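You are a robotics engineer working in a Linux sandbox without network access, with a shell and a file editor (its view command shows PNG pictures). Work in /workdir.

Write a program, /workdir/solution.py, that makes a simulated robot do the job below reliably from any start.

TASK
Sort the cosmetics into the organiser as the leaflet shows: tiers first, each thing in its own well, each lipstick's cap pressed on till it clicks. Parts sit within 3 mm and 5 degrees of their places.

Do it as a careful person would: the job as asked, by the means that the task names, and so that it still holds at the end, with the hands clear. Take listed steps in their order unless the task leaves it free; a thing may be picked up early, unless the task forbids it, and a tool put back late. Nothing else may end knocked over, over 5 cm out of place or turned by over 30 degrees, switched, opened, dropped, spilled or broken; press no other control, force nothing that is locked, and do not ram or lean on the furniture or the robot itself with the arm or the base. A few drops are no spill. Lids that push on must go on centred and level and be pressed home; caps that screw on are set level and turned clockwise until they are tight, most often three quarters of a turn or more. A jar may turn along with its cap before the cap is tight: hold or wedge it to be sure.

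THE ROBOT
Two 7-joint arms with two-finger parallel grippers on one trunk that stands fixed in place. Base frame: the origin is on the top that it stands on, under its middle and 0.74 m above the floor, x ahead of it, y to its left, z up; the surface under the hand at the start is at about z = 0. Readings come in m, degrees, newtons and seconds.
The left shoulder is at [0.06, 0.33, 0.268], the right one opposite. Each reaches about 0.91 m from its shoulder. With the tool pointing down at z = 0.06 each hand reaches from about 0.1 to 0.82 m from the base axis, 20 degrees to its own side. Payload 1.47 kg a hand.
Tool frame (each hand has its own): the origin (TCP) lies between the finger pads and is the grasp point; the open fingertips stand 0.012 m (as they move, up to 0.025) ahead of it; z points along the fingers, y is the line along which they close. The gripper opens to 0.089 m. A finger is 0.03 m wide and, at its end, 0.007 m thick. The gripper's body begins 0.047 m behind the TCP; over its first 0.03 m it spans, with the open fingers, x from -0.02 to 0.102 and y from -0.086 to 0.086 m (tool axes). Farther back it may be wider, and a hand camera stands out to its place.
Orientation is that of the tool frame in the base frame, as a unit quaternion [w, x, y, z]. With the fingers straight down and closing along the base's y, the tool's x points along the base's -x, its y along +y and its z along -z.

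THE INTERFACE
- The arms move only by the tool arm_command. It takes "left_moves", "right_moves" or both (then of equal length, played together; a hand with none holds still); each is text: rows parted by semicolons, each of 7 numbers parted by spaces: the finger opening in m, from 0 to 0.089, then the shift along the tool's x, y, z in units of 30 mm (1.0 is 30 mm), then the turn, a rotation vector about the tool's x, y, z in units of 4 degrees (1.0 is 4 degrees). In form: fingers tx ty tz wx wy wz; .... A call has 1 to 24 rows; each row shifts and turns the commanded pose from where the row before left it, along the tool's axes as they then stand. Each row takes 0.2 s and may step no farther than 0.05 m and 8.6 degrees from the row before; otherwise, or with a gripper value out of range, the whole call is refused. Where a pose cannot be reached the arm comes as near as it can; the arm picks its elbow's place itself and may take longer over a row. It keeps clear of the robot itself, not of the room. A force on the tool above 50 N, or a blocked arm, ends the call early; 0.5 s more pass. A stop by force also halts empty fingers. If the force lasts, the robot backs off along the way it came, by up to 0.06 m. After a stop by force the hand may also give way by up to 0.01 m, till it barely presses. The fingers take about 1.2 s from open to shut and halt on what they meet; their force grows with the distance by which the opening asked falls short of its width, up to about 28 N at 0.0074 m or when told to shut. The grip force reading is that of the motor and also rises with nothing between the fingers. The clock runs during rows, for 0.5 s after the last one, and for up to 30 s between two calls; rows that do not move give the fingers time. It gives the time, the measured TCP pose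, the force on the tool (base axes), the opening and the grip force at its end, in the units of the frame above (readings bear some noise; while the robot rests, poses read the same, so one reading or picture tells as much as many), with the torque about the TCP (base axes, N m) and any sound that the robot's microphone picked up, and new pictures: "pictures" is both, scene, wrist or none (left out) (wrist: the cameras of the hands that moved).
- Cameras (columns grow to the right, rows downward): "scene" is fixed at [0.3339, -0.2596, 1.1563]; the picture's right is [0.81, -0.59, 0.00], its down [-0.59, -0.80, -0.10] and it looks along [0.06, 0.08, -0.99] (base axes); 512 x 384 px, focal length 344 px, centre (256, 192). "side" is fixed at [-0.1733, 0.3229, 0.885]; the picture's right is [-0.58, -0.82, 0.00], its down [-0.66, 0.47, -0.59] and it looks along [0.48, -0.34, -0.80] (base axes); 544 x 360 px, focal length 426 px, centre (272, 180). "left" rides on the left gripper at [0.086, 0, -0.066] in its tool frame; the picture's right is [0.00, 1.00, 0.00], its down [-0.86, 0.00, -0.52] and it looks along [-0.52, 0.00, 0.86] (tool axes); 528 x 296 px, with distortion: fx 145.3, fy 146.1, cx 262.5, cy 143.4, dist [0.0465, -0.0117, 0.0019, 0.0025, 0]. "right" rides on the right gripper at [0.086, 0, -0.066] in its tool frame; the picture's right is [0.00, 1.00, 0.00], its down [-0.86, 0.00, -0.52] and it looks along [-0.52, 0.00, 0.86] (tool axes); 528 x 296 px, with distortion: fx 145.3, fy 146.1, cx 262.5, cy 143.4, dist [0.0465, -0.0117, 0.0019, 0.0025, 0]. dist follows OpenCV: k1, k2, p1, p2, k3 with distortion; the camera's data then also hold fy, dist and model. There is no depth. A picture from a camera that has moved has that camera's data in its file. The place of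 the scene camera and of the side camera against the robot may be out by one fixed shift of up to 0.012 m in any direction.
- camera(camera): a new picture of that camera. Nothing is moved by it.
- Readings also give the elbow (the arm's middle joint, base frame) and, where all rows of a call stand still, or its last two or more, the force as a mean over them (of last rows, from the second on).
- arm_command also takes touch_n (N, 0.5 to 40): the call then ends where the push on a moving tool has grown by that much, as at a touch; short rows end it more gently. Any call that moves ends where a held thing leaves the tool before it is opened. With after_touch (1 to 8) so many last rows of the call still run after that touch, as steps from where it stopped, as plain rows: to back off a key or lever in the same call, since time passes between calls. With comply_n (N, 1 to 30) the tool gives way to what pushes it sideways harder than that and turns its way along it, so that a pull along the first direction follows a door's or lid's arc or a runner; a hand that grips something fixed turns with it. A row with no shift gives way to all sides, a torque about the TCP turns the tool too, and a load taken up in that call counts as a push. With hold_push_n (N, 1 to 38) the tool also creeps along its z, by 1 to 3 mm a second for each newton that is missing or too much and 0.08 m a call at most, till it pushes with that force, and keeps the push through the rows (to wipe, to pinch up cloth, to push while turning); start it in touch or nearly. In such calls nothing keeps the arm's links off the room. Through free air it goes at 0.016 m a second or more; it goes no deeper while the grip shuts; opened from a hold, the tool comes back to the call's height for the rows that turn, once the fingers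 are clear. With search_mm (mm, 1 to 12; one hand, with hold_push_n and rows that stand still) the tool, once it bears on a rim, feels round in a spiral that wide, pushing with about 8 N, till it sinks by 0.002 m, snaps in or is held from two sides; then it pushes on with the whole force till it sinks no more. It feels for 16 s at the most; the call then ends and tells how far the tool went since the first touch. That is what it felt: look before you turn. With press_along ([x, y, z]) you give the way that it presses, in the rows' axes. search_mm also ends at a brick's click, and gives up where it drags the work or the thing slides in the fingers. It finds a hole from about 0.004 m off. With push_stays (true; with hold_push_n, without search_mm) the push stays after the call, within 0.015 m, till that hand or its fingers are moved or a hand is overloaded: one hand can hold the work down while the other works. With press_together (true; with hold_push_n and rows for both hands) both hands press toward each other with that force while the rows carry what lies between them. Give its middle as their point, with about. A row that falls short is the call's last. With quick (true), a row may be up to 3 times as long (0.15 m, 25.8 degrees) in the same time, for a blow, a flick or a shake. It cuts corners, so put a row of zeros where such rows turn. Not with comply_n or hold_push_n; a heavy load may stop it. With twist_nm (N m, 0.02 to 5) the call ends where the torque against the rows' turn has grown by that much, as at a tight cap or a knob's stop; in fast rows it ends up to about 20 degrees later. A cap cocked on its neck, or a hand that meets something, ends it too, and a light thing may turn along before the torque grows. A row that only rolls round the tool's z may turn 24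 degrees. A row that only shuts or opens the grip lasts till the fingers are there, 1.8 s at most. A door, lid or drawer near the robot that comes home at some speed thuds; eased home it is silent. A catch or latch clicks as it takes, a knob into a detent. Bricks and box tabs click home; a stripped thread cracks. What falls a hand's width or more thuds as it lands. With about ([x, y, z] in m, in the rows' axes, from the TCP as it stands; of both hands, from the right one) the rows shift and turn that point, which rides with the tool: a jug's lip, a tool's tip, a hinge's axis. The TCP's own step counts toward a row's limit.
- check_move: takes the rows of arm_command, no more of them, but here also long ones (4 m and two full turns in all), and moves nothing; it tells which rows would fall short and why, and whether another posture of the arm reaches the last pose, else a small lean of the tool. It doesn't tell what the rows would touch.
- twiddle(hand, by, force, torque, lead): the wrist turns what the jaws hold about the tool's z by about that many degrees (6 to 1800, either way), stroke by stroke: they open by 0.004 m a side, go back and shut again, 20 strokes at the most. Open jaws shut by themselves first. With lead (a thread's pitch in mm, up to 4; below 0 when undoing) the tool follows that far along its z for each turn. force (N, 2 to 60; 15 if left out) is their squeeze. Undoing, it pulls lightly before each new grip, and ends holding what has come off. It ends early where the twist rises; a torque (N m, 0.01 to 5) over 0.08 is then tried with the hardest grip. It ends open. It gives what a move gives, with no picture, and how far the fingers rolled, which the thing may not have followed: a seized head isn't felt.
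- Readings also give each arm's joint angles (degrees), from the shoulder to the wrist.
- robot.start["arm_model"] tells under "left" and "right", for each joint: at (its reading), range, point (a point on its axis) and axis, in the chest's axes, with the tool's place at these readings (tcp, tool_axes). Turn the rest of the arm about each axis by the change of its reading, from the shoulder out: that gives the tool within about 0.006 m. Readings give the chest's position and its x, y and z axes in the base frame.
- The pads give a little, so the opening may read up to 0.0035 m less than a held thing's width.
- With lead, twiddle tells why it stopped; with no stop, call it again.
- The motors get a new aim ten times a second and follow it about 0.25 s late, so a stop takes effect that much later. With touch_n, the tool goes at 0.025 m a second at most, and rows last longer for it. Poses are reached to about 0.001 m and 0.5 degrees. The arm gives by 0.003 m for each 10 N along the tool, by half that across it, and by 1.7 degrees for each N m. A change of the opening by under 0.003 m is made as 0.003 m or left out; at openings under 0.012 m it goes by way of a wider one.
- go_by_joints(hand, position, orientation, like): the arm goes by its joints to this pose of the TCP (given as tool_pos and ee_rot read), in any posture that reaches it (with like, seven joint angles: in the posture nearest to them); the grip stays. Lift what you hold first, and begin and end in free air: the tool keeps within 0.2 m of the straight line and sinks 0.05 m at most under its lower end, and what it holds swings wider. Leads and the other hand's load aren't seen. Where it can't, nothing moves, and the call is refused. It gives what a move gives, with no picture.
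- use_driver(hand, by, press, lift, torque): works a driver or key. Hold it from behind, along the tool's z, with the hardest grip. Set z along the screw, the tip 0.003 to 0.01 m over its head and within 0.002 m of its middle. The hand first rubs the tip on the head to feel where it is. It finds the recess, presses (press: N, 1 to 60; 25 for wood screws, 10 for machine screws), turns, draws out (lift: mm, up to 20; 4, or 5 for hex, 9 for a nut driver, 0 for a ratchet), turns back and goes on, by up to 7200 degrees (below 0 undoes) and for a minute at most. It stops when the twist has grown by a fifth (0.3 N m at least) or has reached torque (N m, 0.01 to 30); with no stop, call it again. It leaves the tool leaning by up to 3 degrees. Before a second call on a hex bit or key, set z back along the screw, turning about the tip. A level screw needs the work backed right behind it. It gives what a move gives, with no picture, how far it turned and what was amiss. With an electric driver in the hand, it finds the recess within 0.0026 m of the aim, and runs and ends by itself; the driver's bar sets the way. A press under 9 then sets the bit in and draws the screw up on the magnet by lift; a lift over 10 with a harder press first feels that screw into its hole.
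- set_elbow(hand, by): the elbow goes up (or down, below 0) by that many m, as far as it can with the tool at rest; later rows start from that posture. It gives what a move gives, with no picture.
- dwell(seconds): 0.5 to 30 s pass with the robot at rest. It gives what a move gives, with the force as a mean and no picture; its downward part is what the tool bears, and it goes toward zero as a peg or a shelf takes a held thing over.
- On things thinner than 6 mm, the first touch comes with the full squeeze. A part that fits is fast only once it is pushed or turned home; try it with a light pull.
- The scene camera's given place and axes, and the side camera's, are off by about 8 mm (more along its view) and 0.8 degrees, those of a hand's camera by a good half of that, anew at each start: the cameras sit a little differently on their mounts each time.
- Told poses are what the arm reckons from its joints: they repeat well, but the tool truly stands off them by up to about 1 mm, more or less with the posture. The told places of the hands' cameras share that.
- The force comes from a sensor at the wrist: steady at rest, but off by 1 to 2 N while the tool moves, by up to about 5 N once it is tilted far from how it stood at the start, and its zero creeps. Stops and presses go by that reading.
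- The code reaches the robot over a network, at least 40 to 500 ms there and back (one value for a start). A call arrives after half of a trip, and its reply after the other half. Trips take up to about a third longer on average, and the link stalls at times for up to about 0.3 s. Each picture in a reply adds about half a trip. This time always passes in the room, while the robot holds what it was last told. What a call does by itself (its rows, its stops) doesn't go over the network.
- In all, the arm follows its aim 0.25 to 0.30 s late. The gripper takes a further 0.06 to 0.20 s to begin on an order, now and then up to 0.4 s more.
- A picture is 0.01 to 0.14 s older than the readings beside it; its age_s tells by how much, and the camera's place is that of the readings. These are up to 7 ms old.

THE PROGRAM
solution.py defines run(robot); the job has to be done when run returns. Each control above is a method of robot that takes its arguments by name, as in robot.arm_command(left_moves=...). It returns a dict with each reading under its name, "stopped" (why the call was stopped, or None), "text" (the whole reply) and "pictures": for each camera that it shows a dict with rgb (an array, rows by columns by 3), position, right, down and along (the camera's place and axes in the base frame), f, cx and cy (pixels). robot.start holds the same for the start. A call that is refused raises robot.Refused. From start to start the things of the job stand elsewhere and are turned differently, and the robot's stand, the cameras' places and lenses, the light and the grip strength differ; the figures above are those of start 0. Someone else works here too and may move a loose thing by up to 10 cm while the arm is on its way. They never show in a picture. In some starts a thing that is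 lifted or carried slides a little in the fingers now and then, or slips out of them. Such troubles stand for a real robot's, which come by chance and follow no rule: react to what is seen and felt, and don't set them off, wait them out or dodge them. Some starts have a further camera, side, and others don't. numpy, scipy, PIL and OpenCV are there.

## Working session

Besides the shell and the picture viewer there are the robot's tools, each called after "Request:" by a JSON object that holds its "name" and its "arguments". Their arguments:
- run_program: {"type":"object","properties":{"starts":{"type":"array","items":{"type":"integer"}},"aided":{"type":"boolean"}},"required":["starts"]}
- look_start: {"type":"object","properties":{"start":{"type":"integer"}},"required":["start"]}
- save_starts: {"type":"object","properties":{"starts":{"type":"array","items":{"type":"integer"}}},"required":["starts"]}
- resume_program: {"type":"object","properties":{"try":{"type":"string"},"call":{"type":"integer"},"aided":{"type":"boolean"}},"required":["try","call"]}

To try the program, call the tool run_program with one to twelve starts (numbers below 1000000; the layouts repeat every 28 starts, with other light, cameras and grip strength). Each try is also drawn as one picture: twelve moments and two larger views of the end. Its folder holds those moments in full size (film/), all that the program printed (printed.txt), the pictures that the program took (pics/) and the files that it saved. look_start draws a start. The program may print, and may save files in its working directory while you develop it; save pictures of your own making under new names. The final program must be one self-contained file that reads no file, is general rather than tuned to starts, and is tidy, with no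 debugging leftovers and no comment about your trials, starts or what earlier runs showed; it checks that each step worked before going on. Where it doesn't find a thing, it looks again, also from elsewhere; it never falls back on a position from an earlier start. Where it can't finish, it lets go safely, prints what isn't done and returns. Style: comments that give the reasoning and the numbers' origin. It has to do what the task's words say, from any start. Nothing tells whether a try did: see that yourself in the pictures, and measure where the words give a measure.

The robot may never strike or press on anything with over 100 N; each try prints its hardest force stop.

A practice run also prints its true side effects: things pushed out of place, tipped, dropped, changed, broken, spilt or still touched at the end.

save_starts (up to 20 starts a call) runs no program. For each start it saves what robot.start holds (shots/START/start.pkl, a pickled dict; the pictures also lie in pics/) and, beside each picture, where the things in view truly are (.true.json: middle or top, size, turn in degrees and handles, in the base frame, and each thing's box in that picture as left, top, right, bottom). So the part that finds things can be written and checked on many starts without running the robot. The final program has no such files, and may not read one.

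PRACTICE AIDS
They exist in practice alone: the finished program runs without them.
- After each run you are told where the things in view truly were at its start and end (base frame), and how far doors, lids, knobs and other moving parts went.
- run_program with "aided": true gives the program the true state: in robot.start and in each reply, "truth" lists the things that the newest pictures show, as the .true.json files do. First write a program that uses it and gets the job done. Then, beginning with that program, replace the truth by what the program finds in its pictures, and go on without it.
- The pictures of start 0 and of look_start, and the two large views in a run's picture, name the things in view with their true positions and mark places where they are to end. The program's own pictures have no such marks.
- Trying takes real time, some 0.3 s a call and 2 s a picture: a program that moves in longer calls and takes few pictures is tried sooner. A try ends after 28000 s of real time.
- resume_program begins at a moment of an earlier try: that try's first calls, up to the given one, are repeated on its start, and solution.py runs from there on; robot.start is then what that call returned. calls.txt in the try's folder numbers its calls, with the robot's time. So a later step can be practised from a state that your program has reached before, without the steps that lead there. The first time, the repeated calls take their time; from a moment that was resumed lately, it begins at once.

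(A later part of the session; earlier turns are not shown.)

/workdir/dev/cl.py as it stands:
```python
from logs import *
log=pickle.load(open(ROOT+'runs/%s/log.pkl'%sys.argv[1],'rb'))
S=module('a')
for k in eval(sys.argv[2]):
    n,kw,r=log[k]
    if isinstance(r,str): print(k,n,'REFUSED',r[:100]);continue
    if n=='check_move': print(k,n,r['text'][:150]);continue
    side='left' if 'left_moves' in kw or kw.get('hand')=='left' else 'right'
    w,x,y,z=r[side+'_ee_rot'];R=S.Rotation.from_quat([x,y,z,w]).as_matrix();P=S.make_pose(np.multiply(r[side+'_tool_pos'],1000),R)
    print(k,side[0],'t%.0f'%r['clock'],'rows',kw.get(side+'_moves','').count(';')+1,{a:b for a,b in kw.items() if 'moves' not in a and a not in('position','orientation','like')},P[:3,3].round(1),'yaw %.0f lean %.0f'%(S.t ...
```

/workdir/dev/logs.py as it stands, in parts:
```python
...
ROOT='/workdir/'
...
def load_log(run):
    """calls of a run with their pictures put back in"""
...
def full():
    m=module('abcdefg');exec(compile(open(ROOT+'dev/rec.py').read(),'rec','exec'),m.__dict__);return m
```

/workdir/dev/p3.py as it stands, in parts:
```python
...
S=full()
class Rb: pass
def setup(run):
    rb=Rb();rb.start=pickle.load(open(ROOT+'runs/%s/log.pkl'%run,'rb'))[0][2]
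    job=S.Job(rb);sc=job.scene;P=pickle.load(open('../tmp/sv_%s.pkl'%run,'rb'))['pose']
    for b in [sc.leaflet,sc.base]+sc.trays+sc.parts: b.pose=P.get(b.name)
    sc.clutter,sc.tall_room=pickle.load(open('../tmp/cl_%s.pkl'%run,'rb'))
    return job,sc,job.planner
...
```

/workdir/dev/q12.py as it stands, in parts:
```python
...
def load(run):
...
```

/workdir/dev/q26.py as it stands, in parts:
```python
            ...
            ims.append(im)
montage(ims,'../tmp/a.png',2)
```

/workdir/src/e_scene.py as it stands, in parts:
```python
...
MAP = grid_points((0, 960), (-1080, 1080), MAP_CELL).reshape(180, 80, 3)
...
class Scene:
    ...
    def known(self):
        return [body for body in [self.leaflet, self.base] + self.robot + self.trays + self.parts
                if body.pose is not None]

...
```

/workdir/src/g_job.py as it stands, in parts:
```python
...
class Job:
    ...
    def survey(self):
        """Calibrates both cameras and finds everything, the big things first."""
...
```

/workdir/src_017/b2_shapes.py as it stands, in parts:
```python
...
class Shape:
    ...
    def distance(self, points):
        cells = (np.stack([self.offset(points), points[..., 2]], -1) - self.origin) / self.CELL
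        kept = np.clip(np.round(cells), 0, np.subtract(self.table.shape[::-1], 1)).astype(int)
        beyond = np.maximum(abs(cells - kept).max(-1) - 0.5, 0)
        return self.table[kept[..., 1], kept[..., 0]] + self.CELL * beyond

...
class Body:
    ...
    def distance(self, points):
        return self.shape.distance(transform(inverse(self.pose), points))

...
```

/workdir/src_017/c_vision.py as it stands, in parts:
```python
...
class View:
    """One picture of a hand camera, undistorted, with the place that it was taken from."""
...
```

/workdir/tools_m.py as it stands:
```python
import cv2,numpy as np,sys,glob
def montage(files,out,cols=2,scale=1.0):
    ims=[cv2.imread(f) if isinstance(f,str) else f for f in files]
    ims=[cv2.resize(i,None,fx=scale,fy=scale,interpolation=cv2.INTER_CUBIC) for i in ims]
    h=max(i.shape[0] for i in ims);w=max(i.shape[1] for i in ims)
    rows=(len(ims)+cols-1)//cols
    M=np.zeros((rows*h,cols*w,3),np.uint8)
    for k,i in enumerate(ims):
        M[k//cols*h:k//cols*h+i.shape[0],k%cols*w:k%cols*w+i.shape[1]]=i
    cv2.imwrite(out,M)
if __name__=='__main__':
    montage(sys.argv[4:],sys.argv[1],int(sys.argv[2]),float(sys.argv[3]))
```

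View /workdir/runs/021_start39/film.png

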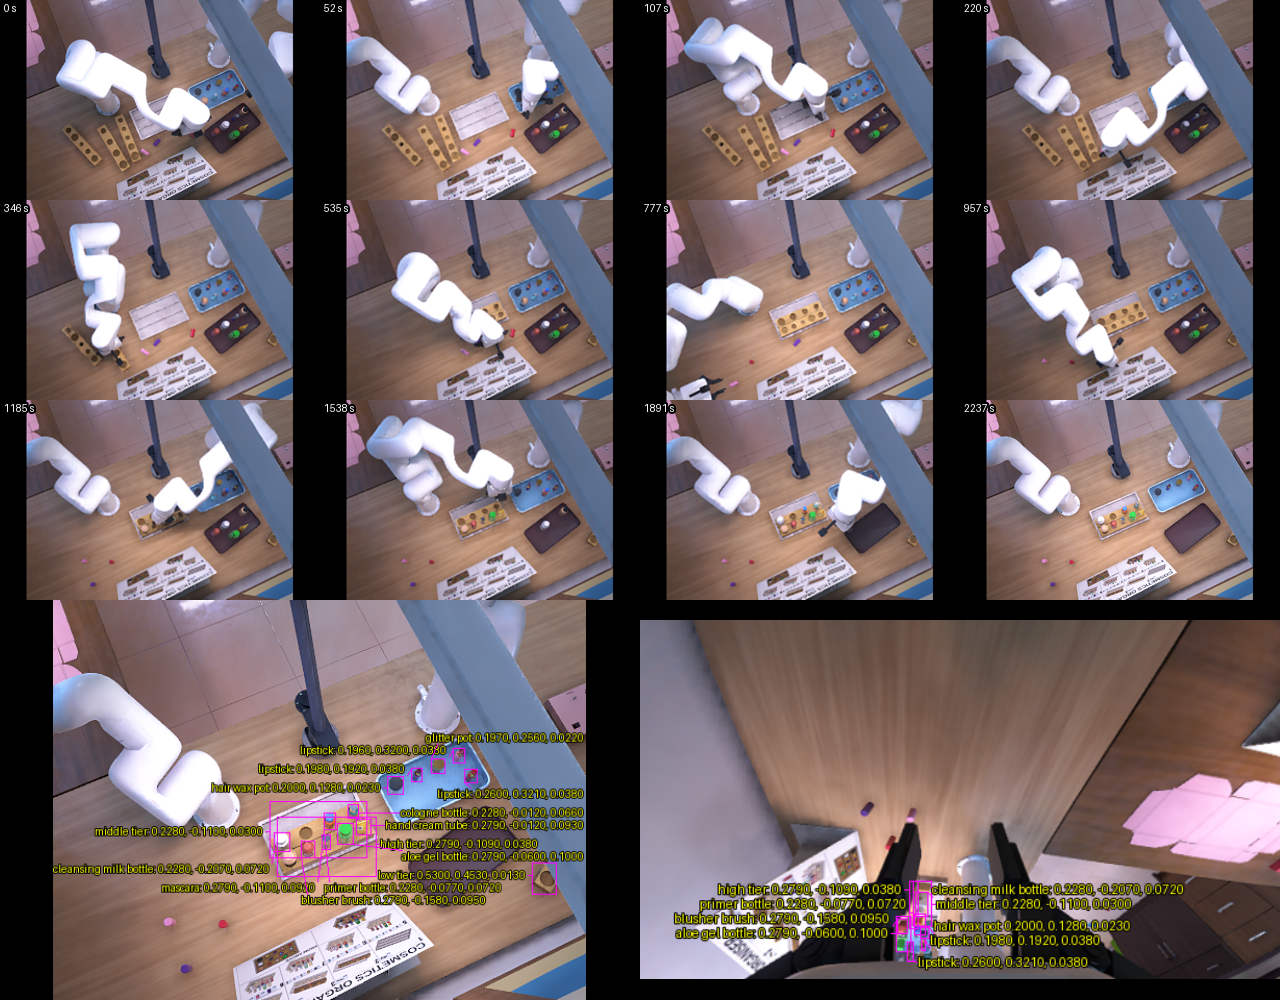

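```bash
cd /workdir/dev; cat p3.py; cat sv.py; ls ../tmp/sv_*.pkl ../tmp/cl_*.pkl; cat logs.py
```

```text
# offline planning of the whole job on saved surveys
from logs import *
import time
S=full()
class Rb: pass
def setup(run):
    rb=Rb();rb.start=pickle.load(open(ROOT+'runs/%s/log.pkl'%run,'rb'))[0][2]
    job=S.Job(rb);sc=job.scene;P=pickle.load(open('../tmp/sv_%s.pkl'%run,'rb'))['pose']
    for b in [sc.leaflet,sc.base]+sc.trays+sc.parts: b.pose=P.get(b.name)
    sc.clutter,sc.tall_room=pickle.load(open('../tmp/cl_%s.pkl'%run,'rb'))
    return job,sc,job.planner
if __name__=='__main__':
  for run in sys.argv[1:]:
    job,sc,pl=setup(run);out=[];t=time.time()
    def home(b):
        for k in range(3):
            plan,c=pl.homeward(b);tag=''
            if plan is None: plan,c=pl.relay(b);tag='R'
            if plan is None: out.append(b.name[:4]+':NONE');b.pose=b.home();b.done=True;return
            pl.working=plan[0];b.pose=plan[2]
            if tag or c>8: out.append('%s:%s%s%.0f'%(b.name[:4],tag,plan[0].side[0],c))
            if not tag: b.done=True;return
    for b in sc.tiers: home(b)
    for b in sc.caps:
        for k in range(3):
            if b.upright(): break
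            plan,c=pl.righting(b)
            if plan is None: out.append('up:NONE');b.pose=S.shift(400,-500+60*k);break
            pl.working=plan[0];b.pose=plan[2]
            if c>12 or k: out.append('up%d:%s%.0f'%(k,plan[0].side[0],c))
    for b in sc.cosmetics+sc.caps: home(b)
    print(run[9:],'t%.0f'%(time.time()-t),' '.join(out),flush=True)
# offline survey on a logged run (views taken from the log): sv.py RUN...
from st import *
from t3 import truth_bodies
import time
for run in sys.argv[1:]:
    s=int(run.split('start')[1]);log=load_log(run);rb=Rb();rb.start=log[0][2];job=S.Job(rb);sc=job.scene
    V=[]
    for k,(n,kw,r) in enumerate(log):
        if k and isinstance(r,dict) and ({'left','right'}&set(r['pictures'])) and len(V)<(20 if run<'015' else 20):
            a=[a for a in job.arms if a.side in r['pictures']][0];a.reply=r;V.append(S.View(a))
    job.sweep=lambda:list(V);job.park=lambda a:None
    M={};S.note=lambda *a:M.update({a[1]:a[2]}) if a[0]=='found' else None
    t=time.time();job.survey();T=truth_bodies(s)
    pickle.dump(dict(pose={b.name:b.pose for b in sc.known()},arms={a.side:(a.mount,a.tint) for a in job.arms}),open('../tmp/sv_%s.pkl'%run,'wb'))
    E={b.name:(b.pose[:2,3]-min(T[b.name if b.name in T else 'lipstick'],key=lambda P:np.linalg.norm(P[:2,3]-b.pose[:2,3]))[:2,3]) for b in sc.tiers+sc.cosmetics if b.pose is not None and (b.name in T or 'lips' in b.name and len(T.get('lipstick',[]))==3)}
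    print(run,len(V),'t%.0f'%(time.time()-t),'missing',[b.name for b in sc.parts if b.pose is None],'rms %.2f'%np.sqrt(np.mean(np.square(list(E.values())))),[(n,e.round(1).tolist()) for n,e in E.items() if abs(e).max()>1.1],'low',[(n,round(float(m),2)) for n,m in sorted(M.items(),key=lambda x:x[1])[:3]],flush=True)
../tmp/cl_013_start11.pkl
../tmp/cl_013_start14.pkl
../tmp/cl_013_start2.pkl
../tmp/cl_013_start21.pkl
../tmp/cl_013_start23.pkl
../tmp/cl_013_start4.pkl
../tmp/cl_013_start5.pkl
../tmp/cl_013_start6.pkl
../tmp/cl_013_start8.pkl
../tmp/cl_016_start0.pkl
../tmp/cl_016_start1.pkl
../tmp/sv_013_start11.pkl
../tmp/sv_013_start14.pkl
../tmp/sv_013_start2.pkl
../tmp/sv_013_start21.pkl
../tmp/sv_013_start23.pkl
../tmp/sv_013_start4.pkl
../tmp/sv_013_start5.pkl
../tmp/sv_013_start6.pkl
../tmp/sv_013_start8.pkl
../tmp/sv_016_start0.pkl
../tmp/sv_016_start1.pkl
import pickle,glob,cv2,numpy as np,json,os,sys,types
ROOT='/workdir/'
np.set_printoptions(suppress=True,precision=2,linewidth=200)
def load_log(run):
    """calls of a run with their pictures put back in"""
    log=pickle.load(open(ROOT+'runs/%s/log.pkl'%run,'rb'))
    ims={}
    for f in glob.glob(ROOT+'runs/%s/pics/*.png'%run):
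        im=cv2.imread(f)[:,:,::-1].copy(); ims[int(im.astype('int64').sum())]=im
    for name,kw,r in log:
        if isinstance(r,dict):
            for p in r['pictures'].values(): p['rgb']=ims.get(p['rgb'])
    return log
def truth(s):
    T={}
    for f in glob.glob(ROOT+'shots/%d/pics/*.true.json'%(s%28)):
        d=json.load(open(f))
        for t in (d if isinstance(d,list) else d.get('things',d)): T[(t['name'],tuple(t['centre']))]=t
    return list(T.values())
def module(parts='abcde'):
    m=types.ModuleType('S')
    for f in sorted(glob.glob(ROOT+'src/[%s]*_*.py'%parts)):
        exec(compile(open(f).read(),f,'exec'),m.__dict__)
    return m
sys.path.insert(0,ROOT)
from tools_m import montage
SURVEYS=['012_start0']+['013_start%d'%s for s in (1,2,4,5,6,8,11,14,21,23)]
def full():
    m=module('abcdefg');exec(compile(open(ROOT+'dev/rec.py').read(),'rec','exec'),m.__dict__);return m
```

```bash
cd /workdir/dev; export OMP_NUM_THREADS=1; cat > sv2.py <<'E'
# offline survey on a logged run, keeping the clutter maps
from st import *
import time
for run in sys.argv[1:]:
    log=load_log(run);rb=Rb();rb.start=log[0][2];job=S.Job(rb);sc=job.scene
    first=min(int(l.split()[0]) for l in open(ROOT+'runs/%s/notes.txt'%run) if ' mount ' in l)
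    V=[]
    for k,(n,kw,r) in enumerate(log[:first+1]):
        if k and isinstance(r,dict) and ({'left','right'}&set(r['pictures'])):
            a=[a for a in job.arms if a.side in r['pictures']][0];a.reply=r;V.append(S.View(a))
    job.sweep=lambda:list(V);job.park=lambda a:None
    S.note=lambda *a:None
    t=time.time();job.survey()
    pickle.dump(dict(pose={b.name:b.pose for b in sc.known()},arms={a.side:(a.mount,a.tint) for a in job.arms}),open('../tmp/sv_%s.pkl'%run,'wb'))
    pickle.dump((sc.clutter,sc.tall_room),open('../tmp/cl_%s.pkl'%run,'wb'))
    print(run,len(V),'t%.0f'%(time.time()-t),'missing',[b.name for b in sc.parts if b.pose is None],flush=True)
E
(python3 sv2.py 021_start{36,39,42,51} > ../tmp/o1.txt 2>&1 &) ; python3 sv2.py 021_start{30,34,49,32}; sleep 10; cat ../tmp/o1.txt
cat > tm.py <<'E'
from p3 import *
ims=[]
for run in sys.argv[1:]:
    job,sc,pl=setup(run)
    im=np.full(S.MAP.shape[:2]+(3,),230,np.uint8)
    c=np.round((sc.clutter-S.MAP[0,0])[:,:2]/12).astype(int);im[c[:,1],c[:,0]]=(170,170,170)
    im[sc.tall_room<=0]=(60,60,200)
    for b in sc.known():
        im[b.distance(S.MAP+[0,0,10])<3]=(0,130,0)
    im[:,50]=im[:,50]//2;im[:,58]=im[:,58]//2
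    for y in(-780,780): im[(y+1080)//12,200//12]=(255,0,0)
    im=cv2.resize(im.transpose(1,0,2)[::-1,::-1],None,fx=2.3,fy=2.3,interpolation=cv2.INTER_NEAREST)
    cv2.putText(im,run[4:],(2,12),0,.45,(0,0,0),1);ims.append(im)
montage(ims,'../tmp/a.png',3)
E
python3 tm.py 021_start{36,39,42,51,30,34,49,32} 013_start5 016_start0 016_start1
```

```text
021_start30 20 t113 missing []
021_start34 20 t117 missing []
021_start49 20 t122 missing []
021_start32 20 t101 missing []
021_start36 20 t129 missing []
021_start39 20 t101 missing []
021_start42 20 t99 missing []
021_start51 20 t103 missing ['pink cap']
```

View /workdir/tmp/a.png

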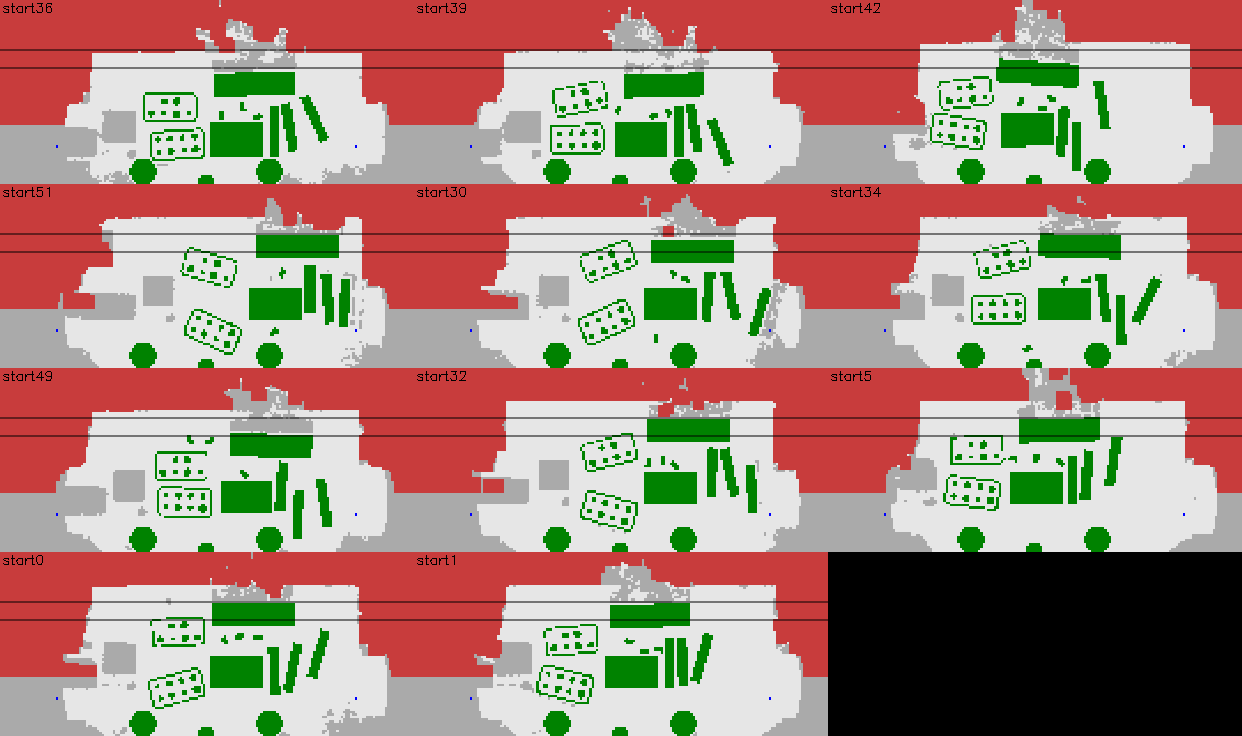

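```bash
cd /workdir; for s in 42 51 30 34 49 32; do echo == $s; grep -nE "TROUBLE|heard" runs/021_start$s/notes.txt | cut -c1-130 | head -40; done; grep -E "cap" runs/021_start51/notes.txt | grep -E "found|MOUTH|WAY UP|PLAN|HOME" | cut -c1-120
```

```text
== 42
64:107 TROUBLE the left arm can't get there: it found no way there; nothing moved
65:112 TROUBLE the low tier was put down where it was
143:279 TROUBLE the red cap has shifted
425:797 TROUBLE the glitter doesn't sit in its place
534:997 TROUBLE the red cap doesn't go into its place
569:1064 heard snap
604:1124 heard snap
627:1167 heard snap
== 51
85:130 TROUBLE the middle tier has slipped out of the fingers
152:275 heard thud
153:276 TROUBLE the red cap has slipped out of the fingers
583:1050 heard snap
633:1187 heard snap
950:2132 heard snap
== 30
98:150 TROUBLE the hand met something over the high tier
189:332 TROUBLE the right arm can't get there: it found no way there; nothing moved
193:338 TROUBLE the right arm can't get there: it found no way there; nothing moved
224:413 heard thud
225:414 TROUBLE the pink cap has slipped out of the fingers
283:558 heard thud
284:559 TROUBLE the purple cap has slipped out of the fingers
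388:747 TROUBLE the tube isn't where it was
437:851 TROUBLE the right arm can't get there: it found no way there; nothing moved
441:857 TROUBLE the right arm can't get there: it found no way there; nothing moved
445:863 TROUBLE the right arm can't get there: it found no way there; nothing moved
449:869 TROUBLE the right arm can't get there: it found no way there; nothing moved
453:875 TROUBLE the right arm can't get there: it found no way there; nothing moved
457:881 TROUBLE the right arm can't get there: it found no way there; nothing moved
461:887 TROUBLE the right arm can't get there: it found no way there; nothing moved
465:893 TROUBLE the right arm can't get there: it found no way there; nothing moved
469:900 TROUBLE the right arm can't get there: it found no way there; nothing moved
473:907 TROUBLE the right arm can't get there: it found no way there; nothing moved
477:914 TROUBLE the right arm can't get there: it found no way there; nothing moved
481:921 TROUBLE the right arm can't get there: it found no way there; nothing moved
485:928 TROUBLE the right arm can't get there: it found no way there; nothing moved
489:935 TROUBLE the right arm can't get there: it found no way there; nothing moved
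493:941 TROUBLE the right arm can't get there: it found no way there; nothing moved
497:947 TROUBLE the right arm can't get there: it found no way there; nothing moved
501:954 TROUBLE the right arm can't get there: it found no way there; nothing moved
505:960 TROUBLE the right arm can't get there: it found no way there; nothing moved
509:966 TROUBLE the right arm can't get there: it found no way there; nothing moved
513:973 TROUBLE the right arm can't get there: it found no way there; nothing moved
517:979 TROUBLE the right arm can't get there: it found no way there; nothing moved
521:985 TROUBLE the right arm can't get there: it found no way there; nothing moved
525:991 TROUBLE the right arm can't get there: it found no way there; nothing moved
529:997 TROUBLE the right arm can't get there: it found no way there; nothing moved
533:1003 TROUBLE the right arm can't get there: it found no way there; nothing moved
537:1009 TROUBLE the right arm can't get there: it found no way there; nothing moved
541:1015 TROUBLE the right arm can't get there: it found no way there; nothing moved
545:1022 TROUBLE the right arm can't get there: it found no way there; nothing moved
549:1028 TROUBLE the right arm can't get there: it found no way there; nothing moved
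553:1034 TROUBLE the right arm can't get there: it found no way there; nothing moved
557:1040 TROUBLE the right arm can't get there: it found no way there; nothing moved
561:1047 TROUBLE the right arm can't get there: it found no way there; nothing moved
== 34
190:373 heard thud
191:374 TROUBLE the purple cap has slipped out of the fingers
393:704 TROUBLE the middle tier isn't where it was
434:798 TROUBLE the right arm can't get there: it found no way there; nothing moved
438:805 TROUBLE the right arm can't get there: it found no way there; nothing moved
442:811 TROUBLE the right arm can't get there: it found no way there; nothing moved
446:817 TROUBLE the right arm can't get there: it found no way there; nothing moved
450:823 TROUBLE the right arm can't get there: it found no way there; nothing moved
454:829 TROUBLE the right arm can't get there: it found no way there; nothing moved
458:835 TROUBLE the right arm can't get there: it found no way there; nothing moved
462:841 TROUBLE the right arm can't get there: it found no way there; nothing moved
466:847 TROUBLE the right arm can't get there: it found no way there; nothing moved
470:853 heard thud
471:854 TROUBLE the glitter has slipped out of the fingers
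561:1063 TROUBLE the right arm can't get there: it found no way there; nothing moved
565:1070 TROUBLE the right arm can't get there: it found no way there; nothing moved
569:1076 TROUBLE the right arm can't get there: it found no way there; nothing moved
667:1288 heard snap
676:1306 heard thud
677:1307 TROUBLE the pink cap has slipped out of the fingers
736:1449 heard snap
757:1490 heard snap
== 49
78:126 TROUBLE the middle tier has slipped out of the fingers
537:971 heard snap
565:1026 heard snap
589:1074 heard snap
== 32
517:920 TROUBLE the left arm can't get there: it found no way there; nothing moved
534:958 TROUBLE the left arm can't get there: it found no way there; nothing moved
585:1059 heard snap
591:1070 TROUBLE the pink cap isn't where it was
623:1148 heard snap
646:1196 heard snap
80 found red cap 1.37 [193 -367 10.5] .00
80 found purple cap 1.27 [473 -388 10.5] .00
226 MOUTH red cap -2.26 -.31
227 PLAN over red cap right [302 -640 10.5] .00
260 PLAN over red cap right [200 -600 .00] 1.00
299 found red cap 1.27 [366 -792 10.5] .00
314 MOUTH red cap -.37 -1.94
315 PLAN over red cap right [320 -630 .00] 1.00
345 WAY UP red cap .13
435 MOUTH purple cap -2.17 -.90
436 PLAN over purple cap right [420 -582 10.5] .00
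462 PLAN over purple cap right [200 -600 .00] 1.00
492 WAY UP purple cap -.05
1011 PLAN home red cap right 2.97 [-.00 -.00 45.1] -1.00 -135 150
1040 HOME red cap [.11 -.34 -.00]
1143 PLAN home purple cap right 5.0 [3.9 -6.7 48.6] -.95 -150 90.0
1176 HOME purple cap [.24 -.31 -.00]
1575 found pink cap 1.15 [444 -338 10.5] .00
1673 MOUTH pink cap -.90 -.59
1674 PLAN over pink cap right [330 -612 10.5] .00
1700 PLAN over pink cap right [320 -630 .00] 1.00
1729 WAY UP pink cap .10
2090 PLAN home pink cap right 3.1 [-.00 -.00 45.1] -1.00 -135 150
2120 HOME pink cap [.28 -.02 -.00]
```

```bash
cd /workdir; n(){ awk -v a=$2 -v b=$3 '$1>=a&&$1<=b' runs/021_start$1/notes.txt | grep -vE " nb | stock " | cut -c1-140; echo; }; echo 42; n 42 770 830; n 42 965 1012; echo 34; n 34 690 712; n 34 847 960 | grep -v travel
```

```text
42
771 confirm glitter 1.33 1.43 1.03 [-.24 .34] .00
775 confirm glitter 1.28 1.39 1.05 [-.29 -.77] .00
779 width glitter 30.4 30.8 42.8
780 inhand [1.34 1.39] [.83 2.35]
783 travel left [217 -10.3 223] 15.2 room 18.0 1 gap [.81 .35] dq 14.6 
785 inhand [.30 .35] [.00 5.7]
785  held glitter .30 [-.07 .01 -.05] .15
785 confirm low tier 1.46 1.57 1.10 [-.27 -.06] .24
789 inhand [.17 .21] [.83 .83]
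789  held glitter .18 [-.01 .01 -.08] .10
789 confirm low tier 1.04 1.11 .81 [-.52 .03] .07
792 insert glitter [1.18 -.04 12.7] 12.7
793 PUSH [1.10 -.12 12.5] 12.5
794 SEARCH [3.5 .27 -.09] .88 it sank and bears again, or is
797 confirm low tier 1.13 1.56 1.14 [3.5 .92] .17
797 confirm glitter .66 .77 .68 [-.28 -.18] .00
797 HOME glitter [-4.0 -1.09 -.00]
797 TROUBLE the glitter doesn't sit in its place
800 travel left [290 -8.5 186] -180 room 61.5 1 gap [.94 .36] dq 24.0 
805 travel left [243 55.4 186] -108 room 99.0 1 gap [1.13 .55] dq 30.1 
811 travel left [168 31.0 186] -36.0 room 27.3 1 gap [.82 .26] dq 14.9 
816 travel left [168 -48.0 186] 36.0 room 14.0 1 gap [.51 .11] dq 1.20 
821 travel left [243 -72.5 186] -252 room 67.7 1 gap [.41 .18] dq .20 
824 at home? glitter .71 1.35
825 PLAN home wax left 11.1 [.00 7.5 49.9] -.95 90.0 .00
829 travel left [231 302 200] -10.3 room 17.9 1 gap [1.07 .27] dq 23.8 

966 width red cap 21.2 21.0 33.0
967 inhand [.21 .27] [1.82 -2.81]
969 travel left [226 139 219] -135 room 99.0 1 gap [1.43 .25] dq 11.5 
971 inhand [.62 .80] [10.6 -19.1]
971  held red cap .56 [.22 -.02 .17] .06
971 confirm red lipstick .34 .45 .60 [.33 -.64] .00
974 inhand [.66 .75] [9.0 -18.1]
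974  held red cap .66 [-.08 -.01 .07] .06
974 confirm red lipstick .49 .53 .70 [.34 -.08] .00
978 insert red cap [.37 -.20 18.6] 18.6
979 PUSH [.44 -1.13 18.4] 18.4
980 SEARCH [.29 -.95 18.3] 18.3 
982 inhand [.61 .77] [9.0 -18.1]
982  held red cap .61 [-.24 -.01 .06] .06
982 confirm red lipstick .43 .55 .69 [.34 -.25] .00
986 insert red cap [.56 -.61 18.4] 18.4
987 PUSH [1.12 -.74 18.1] 18.1
988 SEARCH [.92 -.64 17.9] 17.9 
990 inhand [.64 .79] [9.8 -16.5]
990  held red cap .66 [-.07 .00 .12] .16
990 confirm red lipstick .41 .54 .69 [.06 -.08] .00
994 insert red cap [.03 -.95 18.3] 18.3
995 PUSH [.61 -1.02 18.2] 18.2
996 SEARCH [.61 -1.22 18.2] 18.2 
997 TROUBLE the red cap doesn't go into its place
999 travel left [290 -210 219] -255 room 99.0 1 gap [1.64 .47] dq 10.3 
1001 inhand [.33 .44] [-.83 2.48]
1005 down red cap [.47 -.58 -.11]
1007 PLAN home red cap left 1.33 [.00 .00 45.1] -1.00 -75.0 60.0
1008 travel left [290 -210 199] -195 room 99.0 1 gap [.95 .34] dq 17.6 
1010 confirm red cap .87 .89 .75 [.78 -.11] .00

34
692 travel left [506 248 199] -151 room 99.0 1 gap [1.12 .26] dq 7.6 
694 confirm foundation 1.21 1.26 1.01 [-.04 -.16] .00
698 confirm foundation 1.16 1.22 .93 [.02 -.15] .00
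699 width foundation 23.3 23.1 35.1
700 inhand [1.20 1.21] [.00 -.99]
702 travel left [327 -193 261] -165 room 18.0 1 gap [1.20 .23] dq 28.6 
704 inhand [.82 .87] [.00 -10.2]
704 confirm middle tier .12 .21 .41
704 TROUBLE the middle tier isn't where it was
706 travel left [500 -59.9 261] -225 room 99.0 1 gap [.22 .30] dq 34.2 
708 inhand [.75 .88] [-1.82 -5.2]
712 down foundation [.99 -.12 2.40]

847 TROUBLE the right arm can't get there: it found no way there; nothing moved
849 ELBOW [-156 -29.7 118 95.5 27.1 71.8 -103] [-25.5 16.6 -.02 97.3 -.37 66.1 -85.4]
851 BY JOINTS [-170 -20.8 139 97.4 14.1 66.9 -95.0] [-25.5 16.6 -.02 97.3 -.37 66.1 -85.4]
853 heard thud
854 TROUBLE the glitter has slipped out of the fingers
857 ELBOW [-163 -45.7 120 80.0 39.5 76.6 -44.4] [-23.0 30.5 -.00 82.2 .00 67.3 -23.0]
859 BY JOINTS [-171 -38.6 134 81.1 28.3 72.0 -38.9] [-23.0 30.5 -.00 82.2 .00 67.3 -23.0]
886 at home? glitter -.12 .67
942 ELBOW [-59.3 -21.0 87.6 115 22.9 67.6 109] [36.4 .51 .00 116 -.00 63.5 126]
944 BY JOINTS [-60.8 -7.9 94.3 116 8.4 64.3 120] [36.4 .51 .00 116 -.00 63.5 126]
```

```bash
cd /workdir/dev; export OMP_NUM_THREADS=1; cat > tr.py <<'E'
# tr.py RUN NAME k,k,..: truth against belief
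from logs import *
run,name=sys.argv[1:3];tn=sys.argv[4] if len(sys.argv)>4 else name
log=pickle.load(open(ROOT+'runs/%s/log.pkl'%run,'rb'));st=pickle.load(open(ROOT+'runs/%s/states.pkl'%run,'rb'))
for k in eval(sys.argv[3]):
    r=log[k][2]
    if not isinstance(r,dict) or not r['pictures']: continue
    P=st[min(j for j in st if j>=k)]['pose'].get(name)
    T=[t for t in r.get('truth',[]) if tn in t['name']]
    if P is not None: T=sorted(T,key=lambda t:np.linalg.norm(np.array(t['centre'][:2])*1000-P[:2,3]))[:1]
    print(k,None if P is None else (P[:3,3].round(1),round(np.degrees(np.arctan2(P[1,0],P[0,0])),1)),[(np.array(t['centre'])*1000,{a:b for a,b in t.items() if 'turn' in a or 'yaw' in a or 'tilt' in a}) for t in T])
E
python3 - <<'E'
import pickle
log=pickle.load(open('/workdir/runs/021_start42/log.pkl','rb'))
print(log[785][2].keys());print(log[785][2].get('truth')[:2])
E
python3 tr.py 021_start42 'low tier' 'range(720,850)'; python3 tr.py 021_start42 'red lipstick' 'range(968,1065)' lipstick
```

```text
dict_keys(['stopped', 'text', 'clock', 'left_tool_pos', 'left_ee_rot', 'left_ft_force', 'left_mean force', 'left_ft_torque', 'left_gripper_width', 'left_grasp_force', 'left_joint angles', 'left_elbow', 'right_tool_pos', 'right_ee_rot', 'right_ft_force', 'right_mean force', 'right_ft_torque', 'right_gripper_width', 'right_grasp_force', 'right_joint angles', 'right_elbow', "left joints allow a turn about the tool's z of", 'chest position', 'chest axes', 'truth', 'pictures'])
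[{'name': 'low tier', 'centre': [0.226, 0.04, 0.028], 'size': [0.25, 0.046, 0.025], 'yaw': -90.0, 'tilt': 15, 'foot_top_z': [0.01, 0.046]}, {'name': 'lipstick', 'centre': [0.317, 0.483, 0.038], 'size': [0.021, 0.021, 0.07], 'yaw': -99.0, 'tilt': 0, 'foot_top_z': [0.003, 0.073]}]
723 (array([223.7,  40.4,  10. ]), np.float64(-89.8)) [(array([226.,  40.,  28.]), {'yaw': -90.0, 'tilt': 15})]
727 (array([223.7,  40.4,  10. ]), np.float64(-89.8)) [(array([226.,  40.,  28.]), {'yaw': -90.0, 'tilt': 15})]
734 (array([223.7,  40.4,  10. ]), np.float64(-89.8)) [(array([226.,  40.,  28.]), {'yaw': -90.0, 'tilt': 15})]
741 (array([223.7,  40.4,  10. ]), np.float64(-89.8)) [(array([226.,  40.,  28.]), {'yaw': -90.0, 'tilt': 15})]
745 (array([223.7,  40.4,  10. ]), np.float64(-89.8)) [(array([226.,  40.,  28.]), {'yaw': -90.0, 'tilt': 15})]
750 (array([223.7,  40.4,  10. ]), np.float64(-89.8)) [(array([226.,  40.,  28.]), {'yaw': -90.0, 'tilt': 15})]
754 (array([223.7,  40.4,  10. ]), np.float64(-89.8)) [(array([226.,  40.,  28.]), {'yaw': -90.0, 'tilt': 15})]
758 (array([223.7,  40.4,  10. ]), np.float64(-89.8)) [(array([226.,  40.,  28.]), {'yaw': -90.0, 'tilt': 15})]
765 (array([223.7,  40.4,  10. ]), np.float64(-89.8)) [(array([226.,  40.,  28.]), {'yaw': -90.0, 'tilt': 15})]
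771 (array([223.7,  40.4,  10. ]), np.float64(-89.8)) [(array([226.,  40.,  28.]), {'yaw': -90.0, 'tilt': 15})]
775 (array([223.7,  40.4,  10. ]), np.float64(-89.8)) [(array([226.,  40.,  28.]), {'yaw': -90.0, 'tilt': 15})]
780 (array([223.7,  40.4,  10. ]), np.float64(-89.8)) [(array([226.,  40.,  28.]), {'yaw': -90.0, 'tilt': 15})]
785 (array([223.4,  40.4,  10. ]), np.float64(-90.0)) [(array([226.,  40.,  28.]), {'yaw': -90.0, 'tilt': 15})]
789 (array([222.9,  40.4,  10. ]), np.float64(-89.9)) [(array([226.,  40.,  28.]), {'yaw': -90.0, 'tilt': 15})]
797 (array([226.4,  41.3,  10. ]), np.float64(-89.8)) [(array([227.,  40.,  23.]), {'yaw': -90.0, 'tilt': 0})]
803 (array([226.4,  41.3,  10. ]), np.float64(-89.8)) [(array([227.,  40.,  23.]), {'yaw': -90.0, 'tilt': 0})]
808 (array([226.4,  41.3,  10. ]), np.float64(-89.8)) [(array([227.,  40.,  23.]), {'yaw': -90.0, 'tilt': 0})]
814 (array([226.4,  41.3,  10. ]), np.float64(-89.8)) [(array([227.,  40.,  23.]), {'yaw': -90.0, 'tilt': 0})]
819 (array([226.4,  41.3,  10. ]), np.float64(-89.8)) [(array([227.,  40.,  23.]), {'yaw': -90.0, 'tilt': 0})]
824 (array([226.4,  41.3,  10. ]), np.float64(-89.8)) [(array([227.,  40.,  23.]), {'yaw': -90.0, 'tilt': 0})]
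831 (array([226.4,  41.3,  10. ]), np.float64(-89.8)) [(array([227.,  40.,  23.]), {'yaw': -90.0, 'tilt': 0})]
835 (array([226.4,  41.3,  10. ]), np.float64(-89.8)) [(array([227.,  40.,  23.]), {'yaw': -90.0, 'tilt': 0})]
840 (array([226.4,  41.3,  10. ]), np.float64(-89.8)) [(array([227.,  40.,  23.]), {'yaw': -90.0, 'tilt': 0})]
845 (array([226.9,  40.8,  10. ]), np.float64(-89.7)) [(array([227.,  40.,  23.]), {'yaw': -90.0, 'tilt': 0})]
849 (array([226.4,  41.1,  10. ]), np.float64(-89.9)) [(array([227.,  40.,  23.]), {'yaw': -90.0, 'tilt': 0})]
971 (array([226.3, 138.1,  19. ]), np.float64(-89.7)) [(array([227., 138.,  54.]), {'yaw': -88.0, 'tilt': 0})]
974 (array([226.6, 138. ,  19. ]), np.float64(-89.7)) [(array([227., 138.,  54.]), {'yaw': -88.0, 'tilt': 0})]
982 (array([227. , 137.8,  19. ]), np.float64(-89.7)) [(array([227., 138.,  54.]), {'yaw': -89.0, 'tilt': 0})]
990 (array([227. , 137.7,  19. ]), np.float64(-89.7)) [(array([228., 138.,  54.]), {'yaw': -90.0, 'tilt': 0})]
1001 (array([227. , 137.7,  19. ]), np.float64(-89.7)) [(array([228., 138.,  54.]), {'yaw': -90.0, 'tilt': 0})]
1010 (array([227. , 137.7,  19. ]), np.float64(-89.7)) [(array([228., 138.,  54.]), {'yaw': -90.0, 'tilt': 0})]
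1014 (array([227. , 137.7,  19. ]), np.float64(-89.7)) [(array([228., 138.,  54.]), {'yaw': -90.0, 'tilt': 0})]
1019 (array([227. , 137.7,  19. ]), np.float64(-89.7)) [(array([228., 138.,  54.]), {'yaw': -90.0, 'tilt': 0})]
1023 (array([226.9, 137.4,  19. ]), np.float64(-89.7)) [(array([228., 138.,  54.]), {'yaw': -90.0, 'tilt': 0})]
1026 (array([226.9, 137.3,  19. ]), np.float64(-89.7)) [(array([228., 138.,  54.]), {'yaw': -90.0, 'tilt': 0})]
1033 (array([227. , 137.3,  19. ]), np.float64(-89.7)) [(array([228., 138.,  54.]), {'yaw': -93.0, 'tilt': 0})]
1042 (array([227. , 137.3,  19. ]), np.float64(-89.7)) [(array([228., 137.,  54.]), {'yaw': -93.0, 'tilt': 0})]
1059 (array([227. , 137.3,  19. ]), np.float64(-89.7)) [(array([228., 137.,  54.]), {'yaw': -93.0, 'tilt': 0})]
```

```bash
cd /workdir; n(){ awk -v a=$2 -v b=$3 '$1>=a&&$1<=b' runs/021_start$1/notes.txt | grep -vE " nb | stock | found " | cut -c1-140; echo; }; n 42 76 200; cd dev;  python3 tr.py 021_start42 'low tier' 'range(80,200)' | sed 's/np.float64//;s/array//g'
```

```text
77 travel right [400 -120 160] -60.0 room 99.0 1 gap [.61 .41] dq 9.4 
79 mount right [2.43 1.20 -8.5] [-.06 -.16 .25]
79 mount left [1.10 3.8 -8.1] [-.14 -.15 -.09]
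79 mount right [2.69 .95 -9.2] [-.07 -.24 .25]
79 mount left [1.71 2.44 -8.1] [-.37 -.25 -.09]
79 mount right [2.71 .76 -9.3] [-.12 -.24 .24]
79 mount left [1.63 2.55 -8.3] [-.37 -.22 -.08]
80 PLAN home low tier left 2.65 [.00 -.00 37.3] -1.00 -180 .00
83 travel right [200 -780 350] -260 room 77.9 1 gap [.66 .47] dq 38.6 
89 travel left [270 -148 195] -185 room 36.2 2 gap [3.9 .42] dq 65.6 
92 confirm low tier 1.36 1.37 1.08 [-.37 -.06] .07
96 confirm low tier 1.49 1.62 1.19 [-.14 -.54] .10
100 width low tier 46.0 46.0 58.0
101 inhand [1.45 1.45] [.00 -.00]
103 travel left [227 40.4 171] -270 room 99.0 1 gap [.58 .36] dq 120 
103 ELBOW [-53.5 47.6 120 146 -43.3 68.7 5.6] [59.9 -22.7 -.02 149 .21 53.2 -30.1]
105 BY JOINTS [-89.4 25.8 150 148 -15.0 54.8 -17.8] [59.9 -22.7 -.02 149 .21 53.2 -30.1]
112 TROUBLE the low tier was put down where it was
115 travel left [294 39.9 180] -180 room 99.0 1 gap [.70 .34] dq 151 
115 ELBOW [-98.5 17.5 151 141 -10.4 54.5 59.4] [51.1 -15.2 .00 141 -.00 54.2 51.0]
117 BY JOINTS [-98.4 17.2 151 141 -10.4 55.2 59.8] [51.1 -15.2 .00 141 -.00 54.2 51.0]
123 travel left [248 104 180] -108 room 99.0 1 gap [.56 .12] dq 12.8 
127 travel left [173 79.5 180] -36.0 room 49.1 1 gap [.24 .27] dq 38.9 
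130 travel left [173 .43 180] 36.0 room 21.2 1 gap [1.05 .47] dq 27.0 
133 travel left [248 -24.0 180] -252 room 65.9 1 gap [1.11 .21] dq 21.6 
135 at home? low tier .97 2.55
136 PLAN home middle tier left 3.6 [7.2 -.00 55.9] -.95 -180 .00
138 travel left [197 -222 158] -180 room 73.1 1 gap [1.33 .46] dq 20.8 
140 confirm middle tier 1.17 1.20 .98 [-.23 .05] .14
144 confirm middle tier 1.32 1.38 1.02 [.48 -.23] .12
148 width middle tier 46.0 46.0 58.0
149 inhand [1.31 1.31] [-.00 .00]
151 travel left [277 33.9 189] 90.0 room 63.1 1 gap [1.79 .51] dq 18.0 
153 inhand [1.10 1.14] [.83 -.00]
153  held middle tier 1.14 [-.26 .05 .34] .16
153 confirm base 0 0 0 [.00 .00] .00
157 inhand [1.16 1.17] [.83 .83]
157  held middle tier 1.18 [.09 .05 -.11] .14
157 confirm base 1.83 1.85 1.29 [.02 -.00] .17
161 insert middle tier [-.28 -.20 -.46] -.30
164 confirm base 1.77 1.81 1.25 [-.10 .14] .09
164 confirm middle tier 1.38 1.45 1.12 [-.45 -.33] .18
164 HOME middle tier [-.35 -.47 -.00]
166 PLAN home high tier right 1.98 [.00 -.00 67.3] -1.00 -180 .00
170 travel left [200 780 390] -100 room 32.0 2 gap [2.59 .34] dq 96.2 
170 ELBOW [23.5 -9.1 -88.8 89.5 -9.1 90.8 14.4] [-72.7 -.01 .00 90.3 .00 89.7 7.3]
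172 BY JOINTS [22.0 -8.9 -87.7 90.0 -8.9 90.5 14.5] [-72.7 -.01 .00 90.3 .00 89.7 7.3]
179 travel right [406 -354 155] -172 room 74.9 1 gap [1.57 .36] dq 37.3 
181 confirm high tier 1.50 1.51 1.11 [.04 -.34] .06
184 confirm high tier 1.44 1.47 1.10 [.12 -.46] .01
186 width high tier 46.0 46.0 58.0
187 inhand [1.45 1.45] [.00 -.00]
189 travel right [328 40.5 201] 89.9 room 30.7 1 gap [1.96 .52] dq 97.7 
189 ELBOW [-43.5 -45.6 81.0 119 46.4 76.2 109] [54.2 -.62 .00 122 -.07 58.5 144]
191 BY JOINTS [-35.2 -11.8 85.9 122 13.6 60.0 134] [54.2 -.62 .00 122 -.07 58.5 144]
196 inhand [1.46 1.46] [.00 -.00]
196  held high tier 1.49 [-.20 .03 -.06] .19
196 confirm base 0 0 0 [.00 .00] .00
200 inhand [1.34 1.34] [-.00 -.00]
200  held high tier 1.35 [.08 .03 -.07] .14
200 confirm base 0 0 0 [.00 .00] .00

92 (([ 269.7, -148. ,    0. ]), (-4.8)) [(([ 270., -148.,   13.]), {'yaw': -5.0, 'tilt': 0})]
96 (([ 269.5, -148.6,    0. ]), (-4.9)) [(([ 270., -148.,   13.]), {'yaw': -5.0, 'tilt': 0})]
101 (([ 269.6, -148.4,   -0. ]), (-4.9)) [(([ 270., -149.,   13.]), {'yaw': -5.0, 'tilt': 0})]
122 None [(([225.,  40.,  28.]), {'yaw': -90.0, 'tilt': 14})]
125 None [(([225.,  40.,  28.]), {'yaw': -90.0, 'tilt': 14})]
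129 None [(([225.,  40.,  28.]), {'yaw': -90.0, 'tilt': 14})]
132 None [(([225.,  40.,  28.]), {'yaw': -90.0, 'tilt': 14})]
135 None [(([225.,  40.,  28.]), {'yaw': -90.0, 'tilt': 14})]
140 (([223.7,  40.4,  10. ]), (-89.8)) [(([225.,  40.,  28.]), {'yaw': -90.0, 'tilt': 14})]
144 (([223.7,  40.4,  10. ]), (-89.8)) [(([225.,  40.,  28.]), {'yaw': -90.0, 'tilt': 14})]
149 (([223.7,  40.4,  10. ]), (-89.8)) [(([225.,  40.,  28.]), {'yaw': -90.0, 'tilt': 14})]
153 (([223.7,  40.4,  10. ]), (-89.8)) [(([225.,  40.,  28.]), {'yaw': -90.0, 'tilt': 14})]
157 (([223.7,  40.4,  10. ]), (-89.8)) [(([225.,  40.,  28.]), {'yaw': -90.0, 'tilt': 14})]
164 (([223.7,  40.4,  10. ]), (-89.8)) [(([226.,  40.,  28.]), {'yaw': -90.0, 'tilt': 15})]
181 (([223.7,  40.4,  10. ]), (-89.8)) [(([226.,  40.,  28.]), {'yaw': -90.0, 'tilt': 15})]
184 (([223.7,  40.4,  10. ]), (-89.8)) [(([226.,  40.,  28.]), {'yaw': -90.0, 'tilt': 15})]
187 (([223.7,  40.4,  10. ]), (-89.8)) [(([226.,  40.,  28.]), {'yaw': -90.0, 'tilt': 15})]
196 (([223.7,  40.4,  10. ]), (-89.8)) [(([226.,  40.,  28.]), {'yaw': -90.0, 'tilt': 15})]
```

```bash
cd /workdir/dev;  python3 tr.py 021_start34 'glitter' 'range(780,1000)' | sed 's/np.float64//;s/array//g' | grep -v '\[\]$' | head -20; python3 cl.py 021_start34 'range(846,856)' 80; for s in 30 34 36 39 42 49 51 32; do python3 - $s <<'E'
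import pickle,sys,numpy as np
log=pickle.load(open('/workdir/runs/021_start%s/log.pkl'%sys.argv[1],'rb'))
for k,(n,kw,r) in enumerate(log):
    if isinstance(r,dict) and 'left the tool' in str(r.get('stopped')):
        side='left' if 'left_moves' in kw or kw.get('hand')=='left' else 'right'
        j=k
        while not (isinstance(log[j][2],dict) and log[j][2].get(side+'_gripper_width',0)>log[k-1][2].get(side+'_gripper_width',0)+.003 and j<k): j-=1
        print(sys.argv[1],k,n,'since grip %.1f s, %d calls'%(r['clock']-log[j+1][2]['clock'],k-j-1),np.multiply(r[side+'_tool_pos'],1000).round(),'from',np.multiply(log[j][2][side+'_tool_pos'],1000).round(),r['stopped'][:40])
E
done
```

```text
783 (([267. , 213.7,   3. ]), (-88.0)) [(([267., 214.,  22.]), {'yaw': -88.0, 'tilt': 0})]
787 (([267.2, 214.1,   3. ]), (-88.0)) [(([267., 214.,  22.]), {'yaw': -88.0, 'tilt': 0})]
792 (([267.2, 214.5,   3. ]), (-87.9)) [(([268., 215.,  22.]), {'yaw': -88.0, 'tilt': 0})]
846 r t1619 rows 5 {} [ 560.4 -570.3  273.5] yaw -90 lean 0 F [ 0.1  0.7 -0.9] w 30.7 
847 go_by_joints REFUSED it found no way there; nothing moved
848 r t1620 rows 1 {} [ 560.3 -570.2  273.2] yaw -90 lean 0 F [ 0.   0.5 -1. ] w 30.7 
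849 r t1625 rows 5 {} [ 560.  -570.4  219.1] yaw -120 lean 0 F [ 0.2  0.5 -0.9] w 30.7 
850 r t1626 rows 1 {'hand': 'right', 'by': 0.3} [ 559.9 -570.3  219.3] yaw -120 lean 0 F [ 0.3  0.5 -0.9] w 30.7 
851 r t1627 rows 1 {} [ 559.9 -569.9  218.2] yaw -120 lean 1 F [ 0.   0.6 -0.9] w 30.7 
852 r t1628 rows 5 {} [ 559.9 -569.5  274. ] yaw -120 lean 1 F [ 0.3  0.7 -0.5] w 28.1 
853 r t1629 rows 1 {'hand': 'right'} [ 559.9 -570.   273.5] yaw -120 lean 1 F [ 0.   0.5 -0.6] w 0.0 stopped (right hand): the held thing left the tool; the commanded pose is now th
854 r t1631 rows 3 {} [ 559.7 -570.1  273.3] yaw -120 lean 1 F [ 0.1  0.6 -0.5] w 36.7 
855 r t1632 rows 1 {} [ 559.7 -570.1  273.3] yaw -120 lean 1 F [ 0.2  0.6 -0.6] w 36.7 
30 413 arm_command since grip 4.0 s, 2 calls [ 450. -492.  164.] from [ 450. -494.   30.] stopped in row 12 (right hand): the held
30 558 arm_command since grip 12.5 s, 4 calls [ 422. -550.  173.] from [ 441. -530.   30.] stopped in row 12 (right hand): the held
30 1283 arm_command since grip 5.5 s, 3 calls [193.  82. 219.] from [188.  88.  48.] stopped in row 1 (right hand): the held 
30 1604 arm_command since grip 308.6 s, 130 calls [560. 330. 220.] from [215.  29.  49.] stopped in row 24 (left hand): the held 
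34 373 arm_command since grip 9.9 s, 3 calls [ 381. -624.  212.] from [ 550. -584.   30.] stopped in row 24 (right hand): the held
34 853 go_by_joints since grip 115.1 s, 62 calls [ 560. -570.  274.] from [267. 214.  47.] stopped (right hand): the held thing lef
34 1306 arm_command since grip 6.7 s, 3 calls [ 426. -285.  217.] from [ 440. -509.   45.] stopped in row 9 (right hand): the held 
49 125 arm_command since grip 6.2 s, 3 calls [ 234. -364.  190.] from [ 201. -478.   56.] stopped in row 5 (right hand): the held 
51 129 arm_command since grip 2.8 s, 2 calls [ 357. -635.  123.] from [ 357. -634.   53.] stopped in row 7 (right hand): the held 
51 275 arm_command since grip 8.9 s, 3 calls [ 399. -685.  170.] from [ 337. -621.   30.] stopped in row 21 (right hand): the held
```

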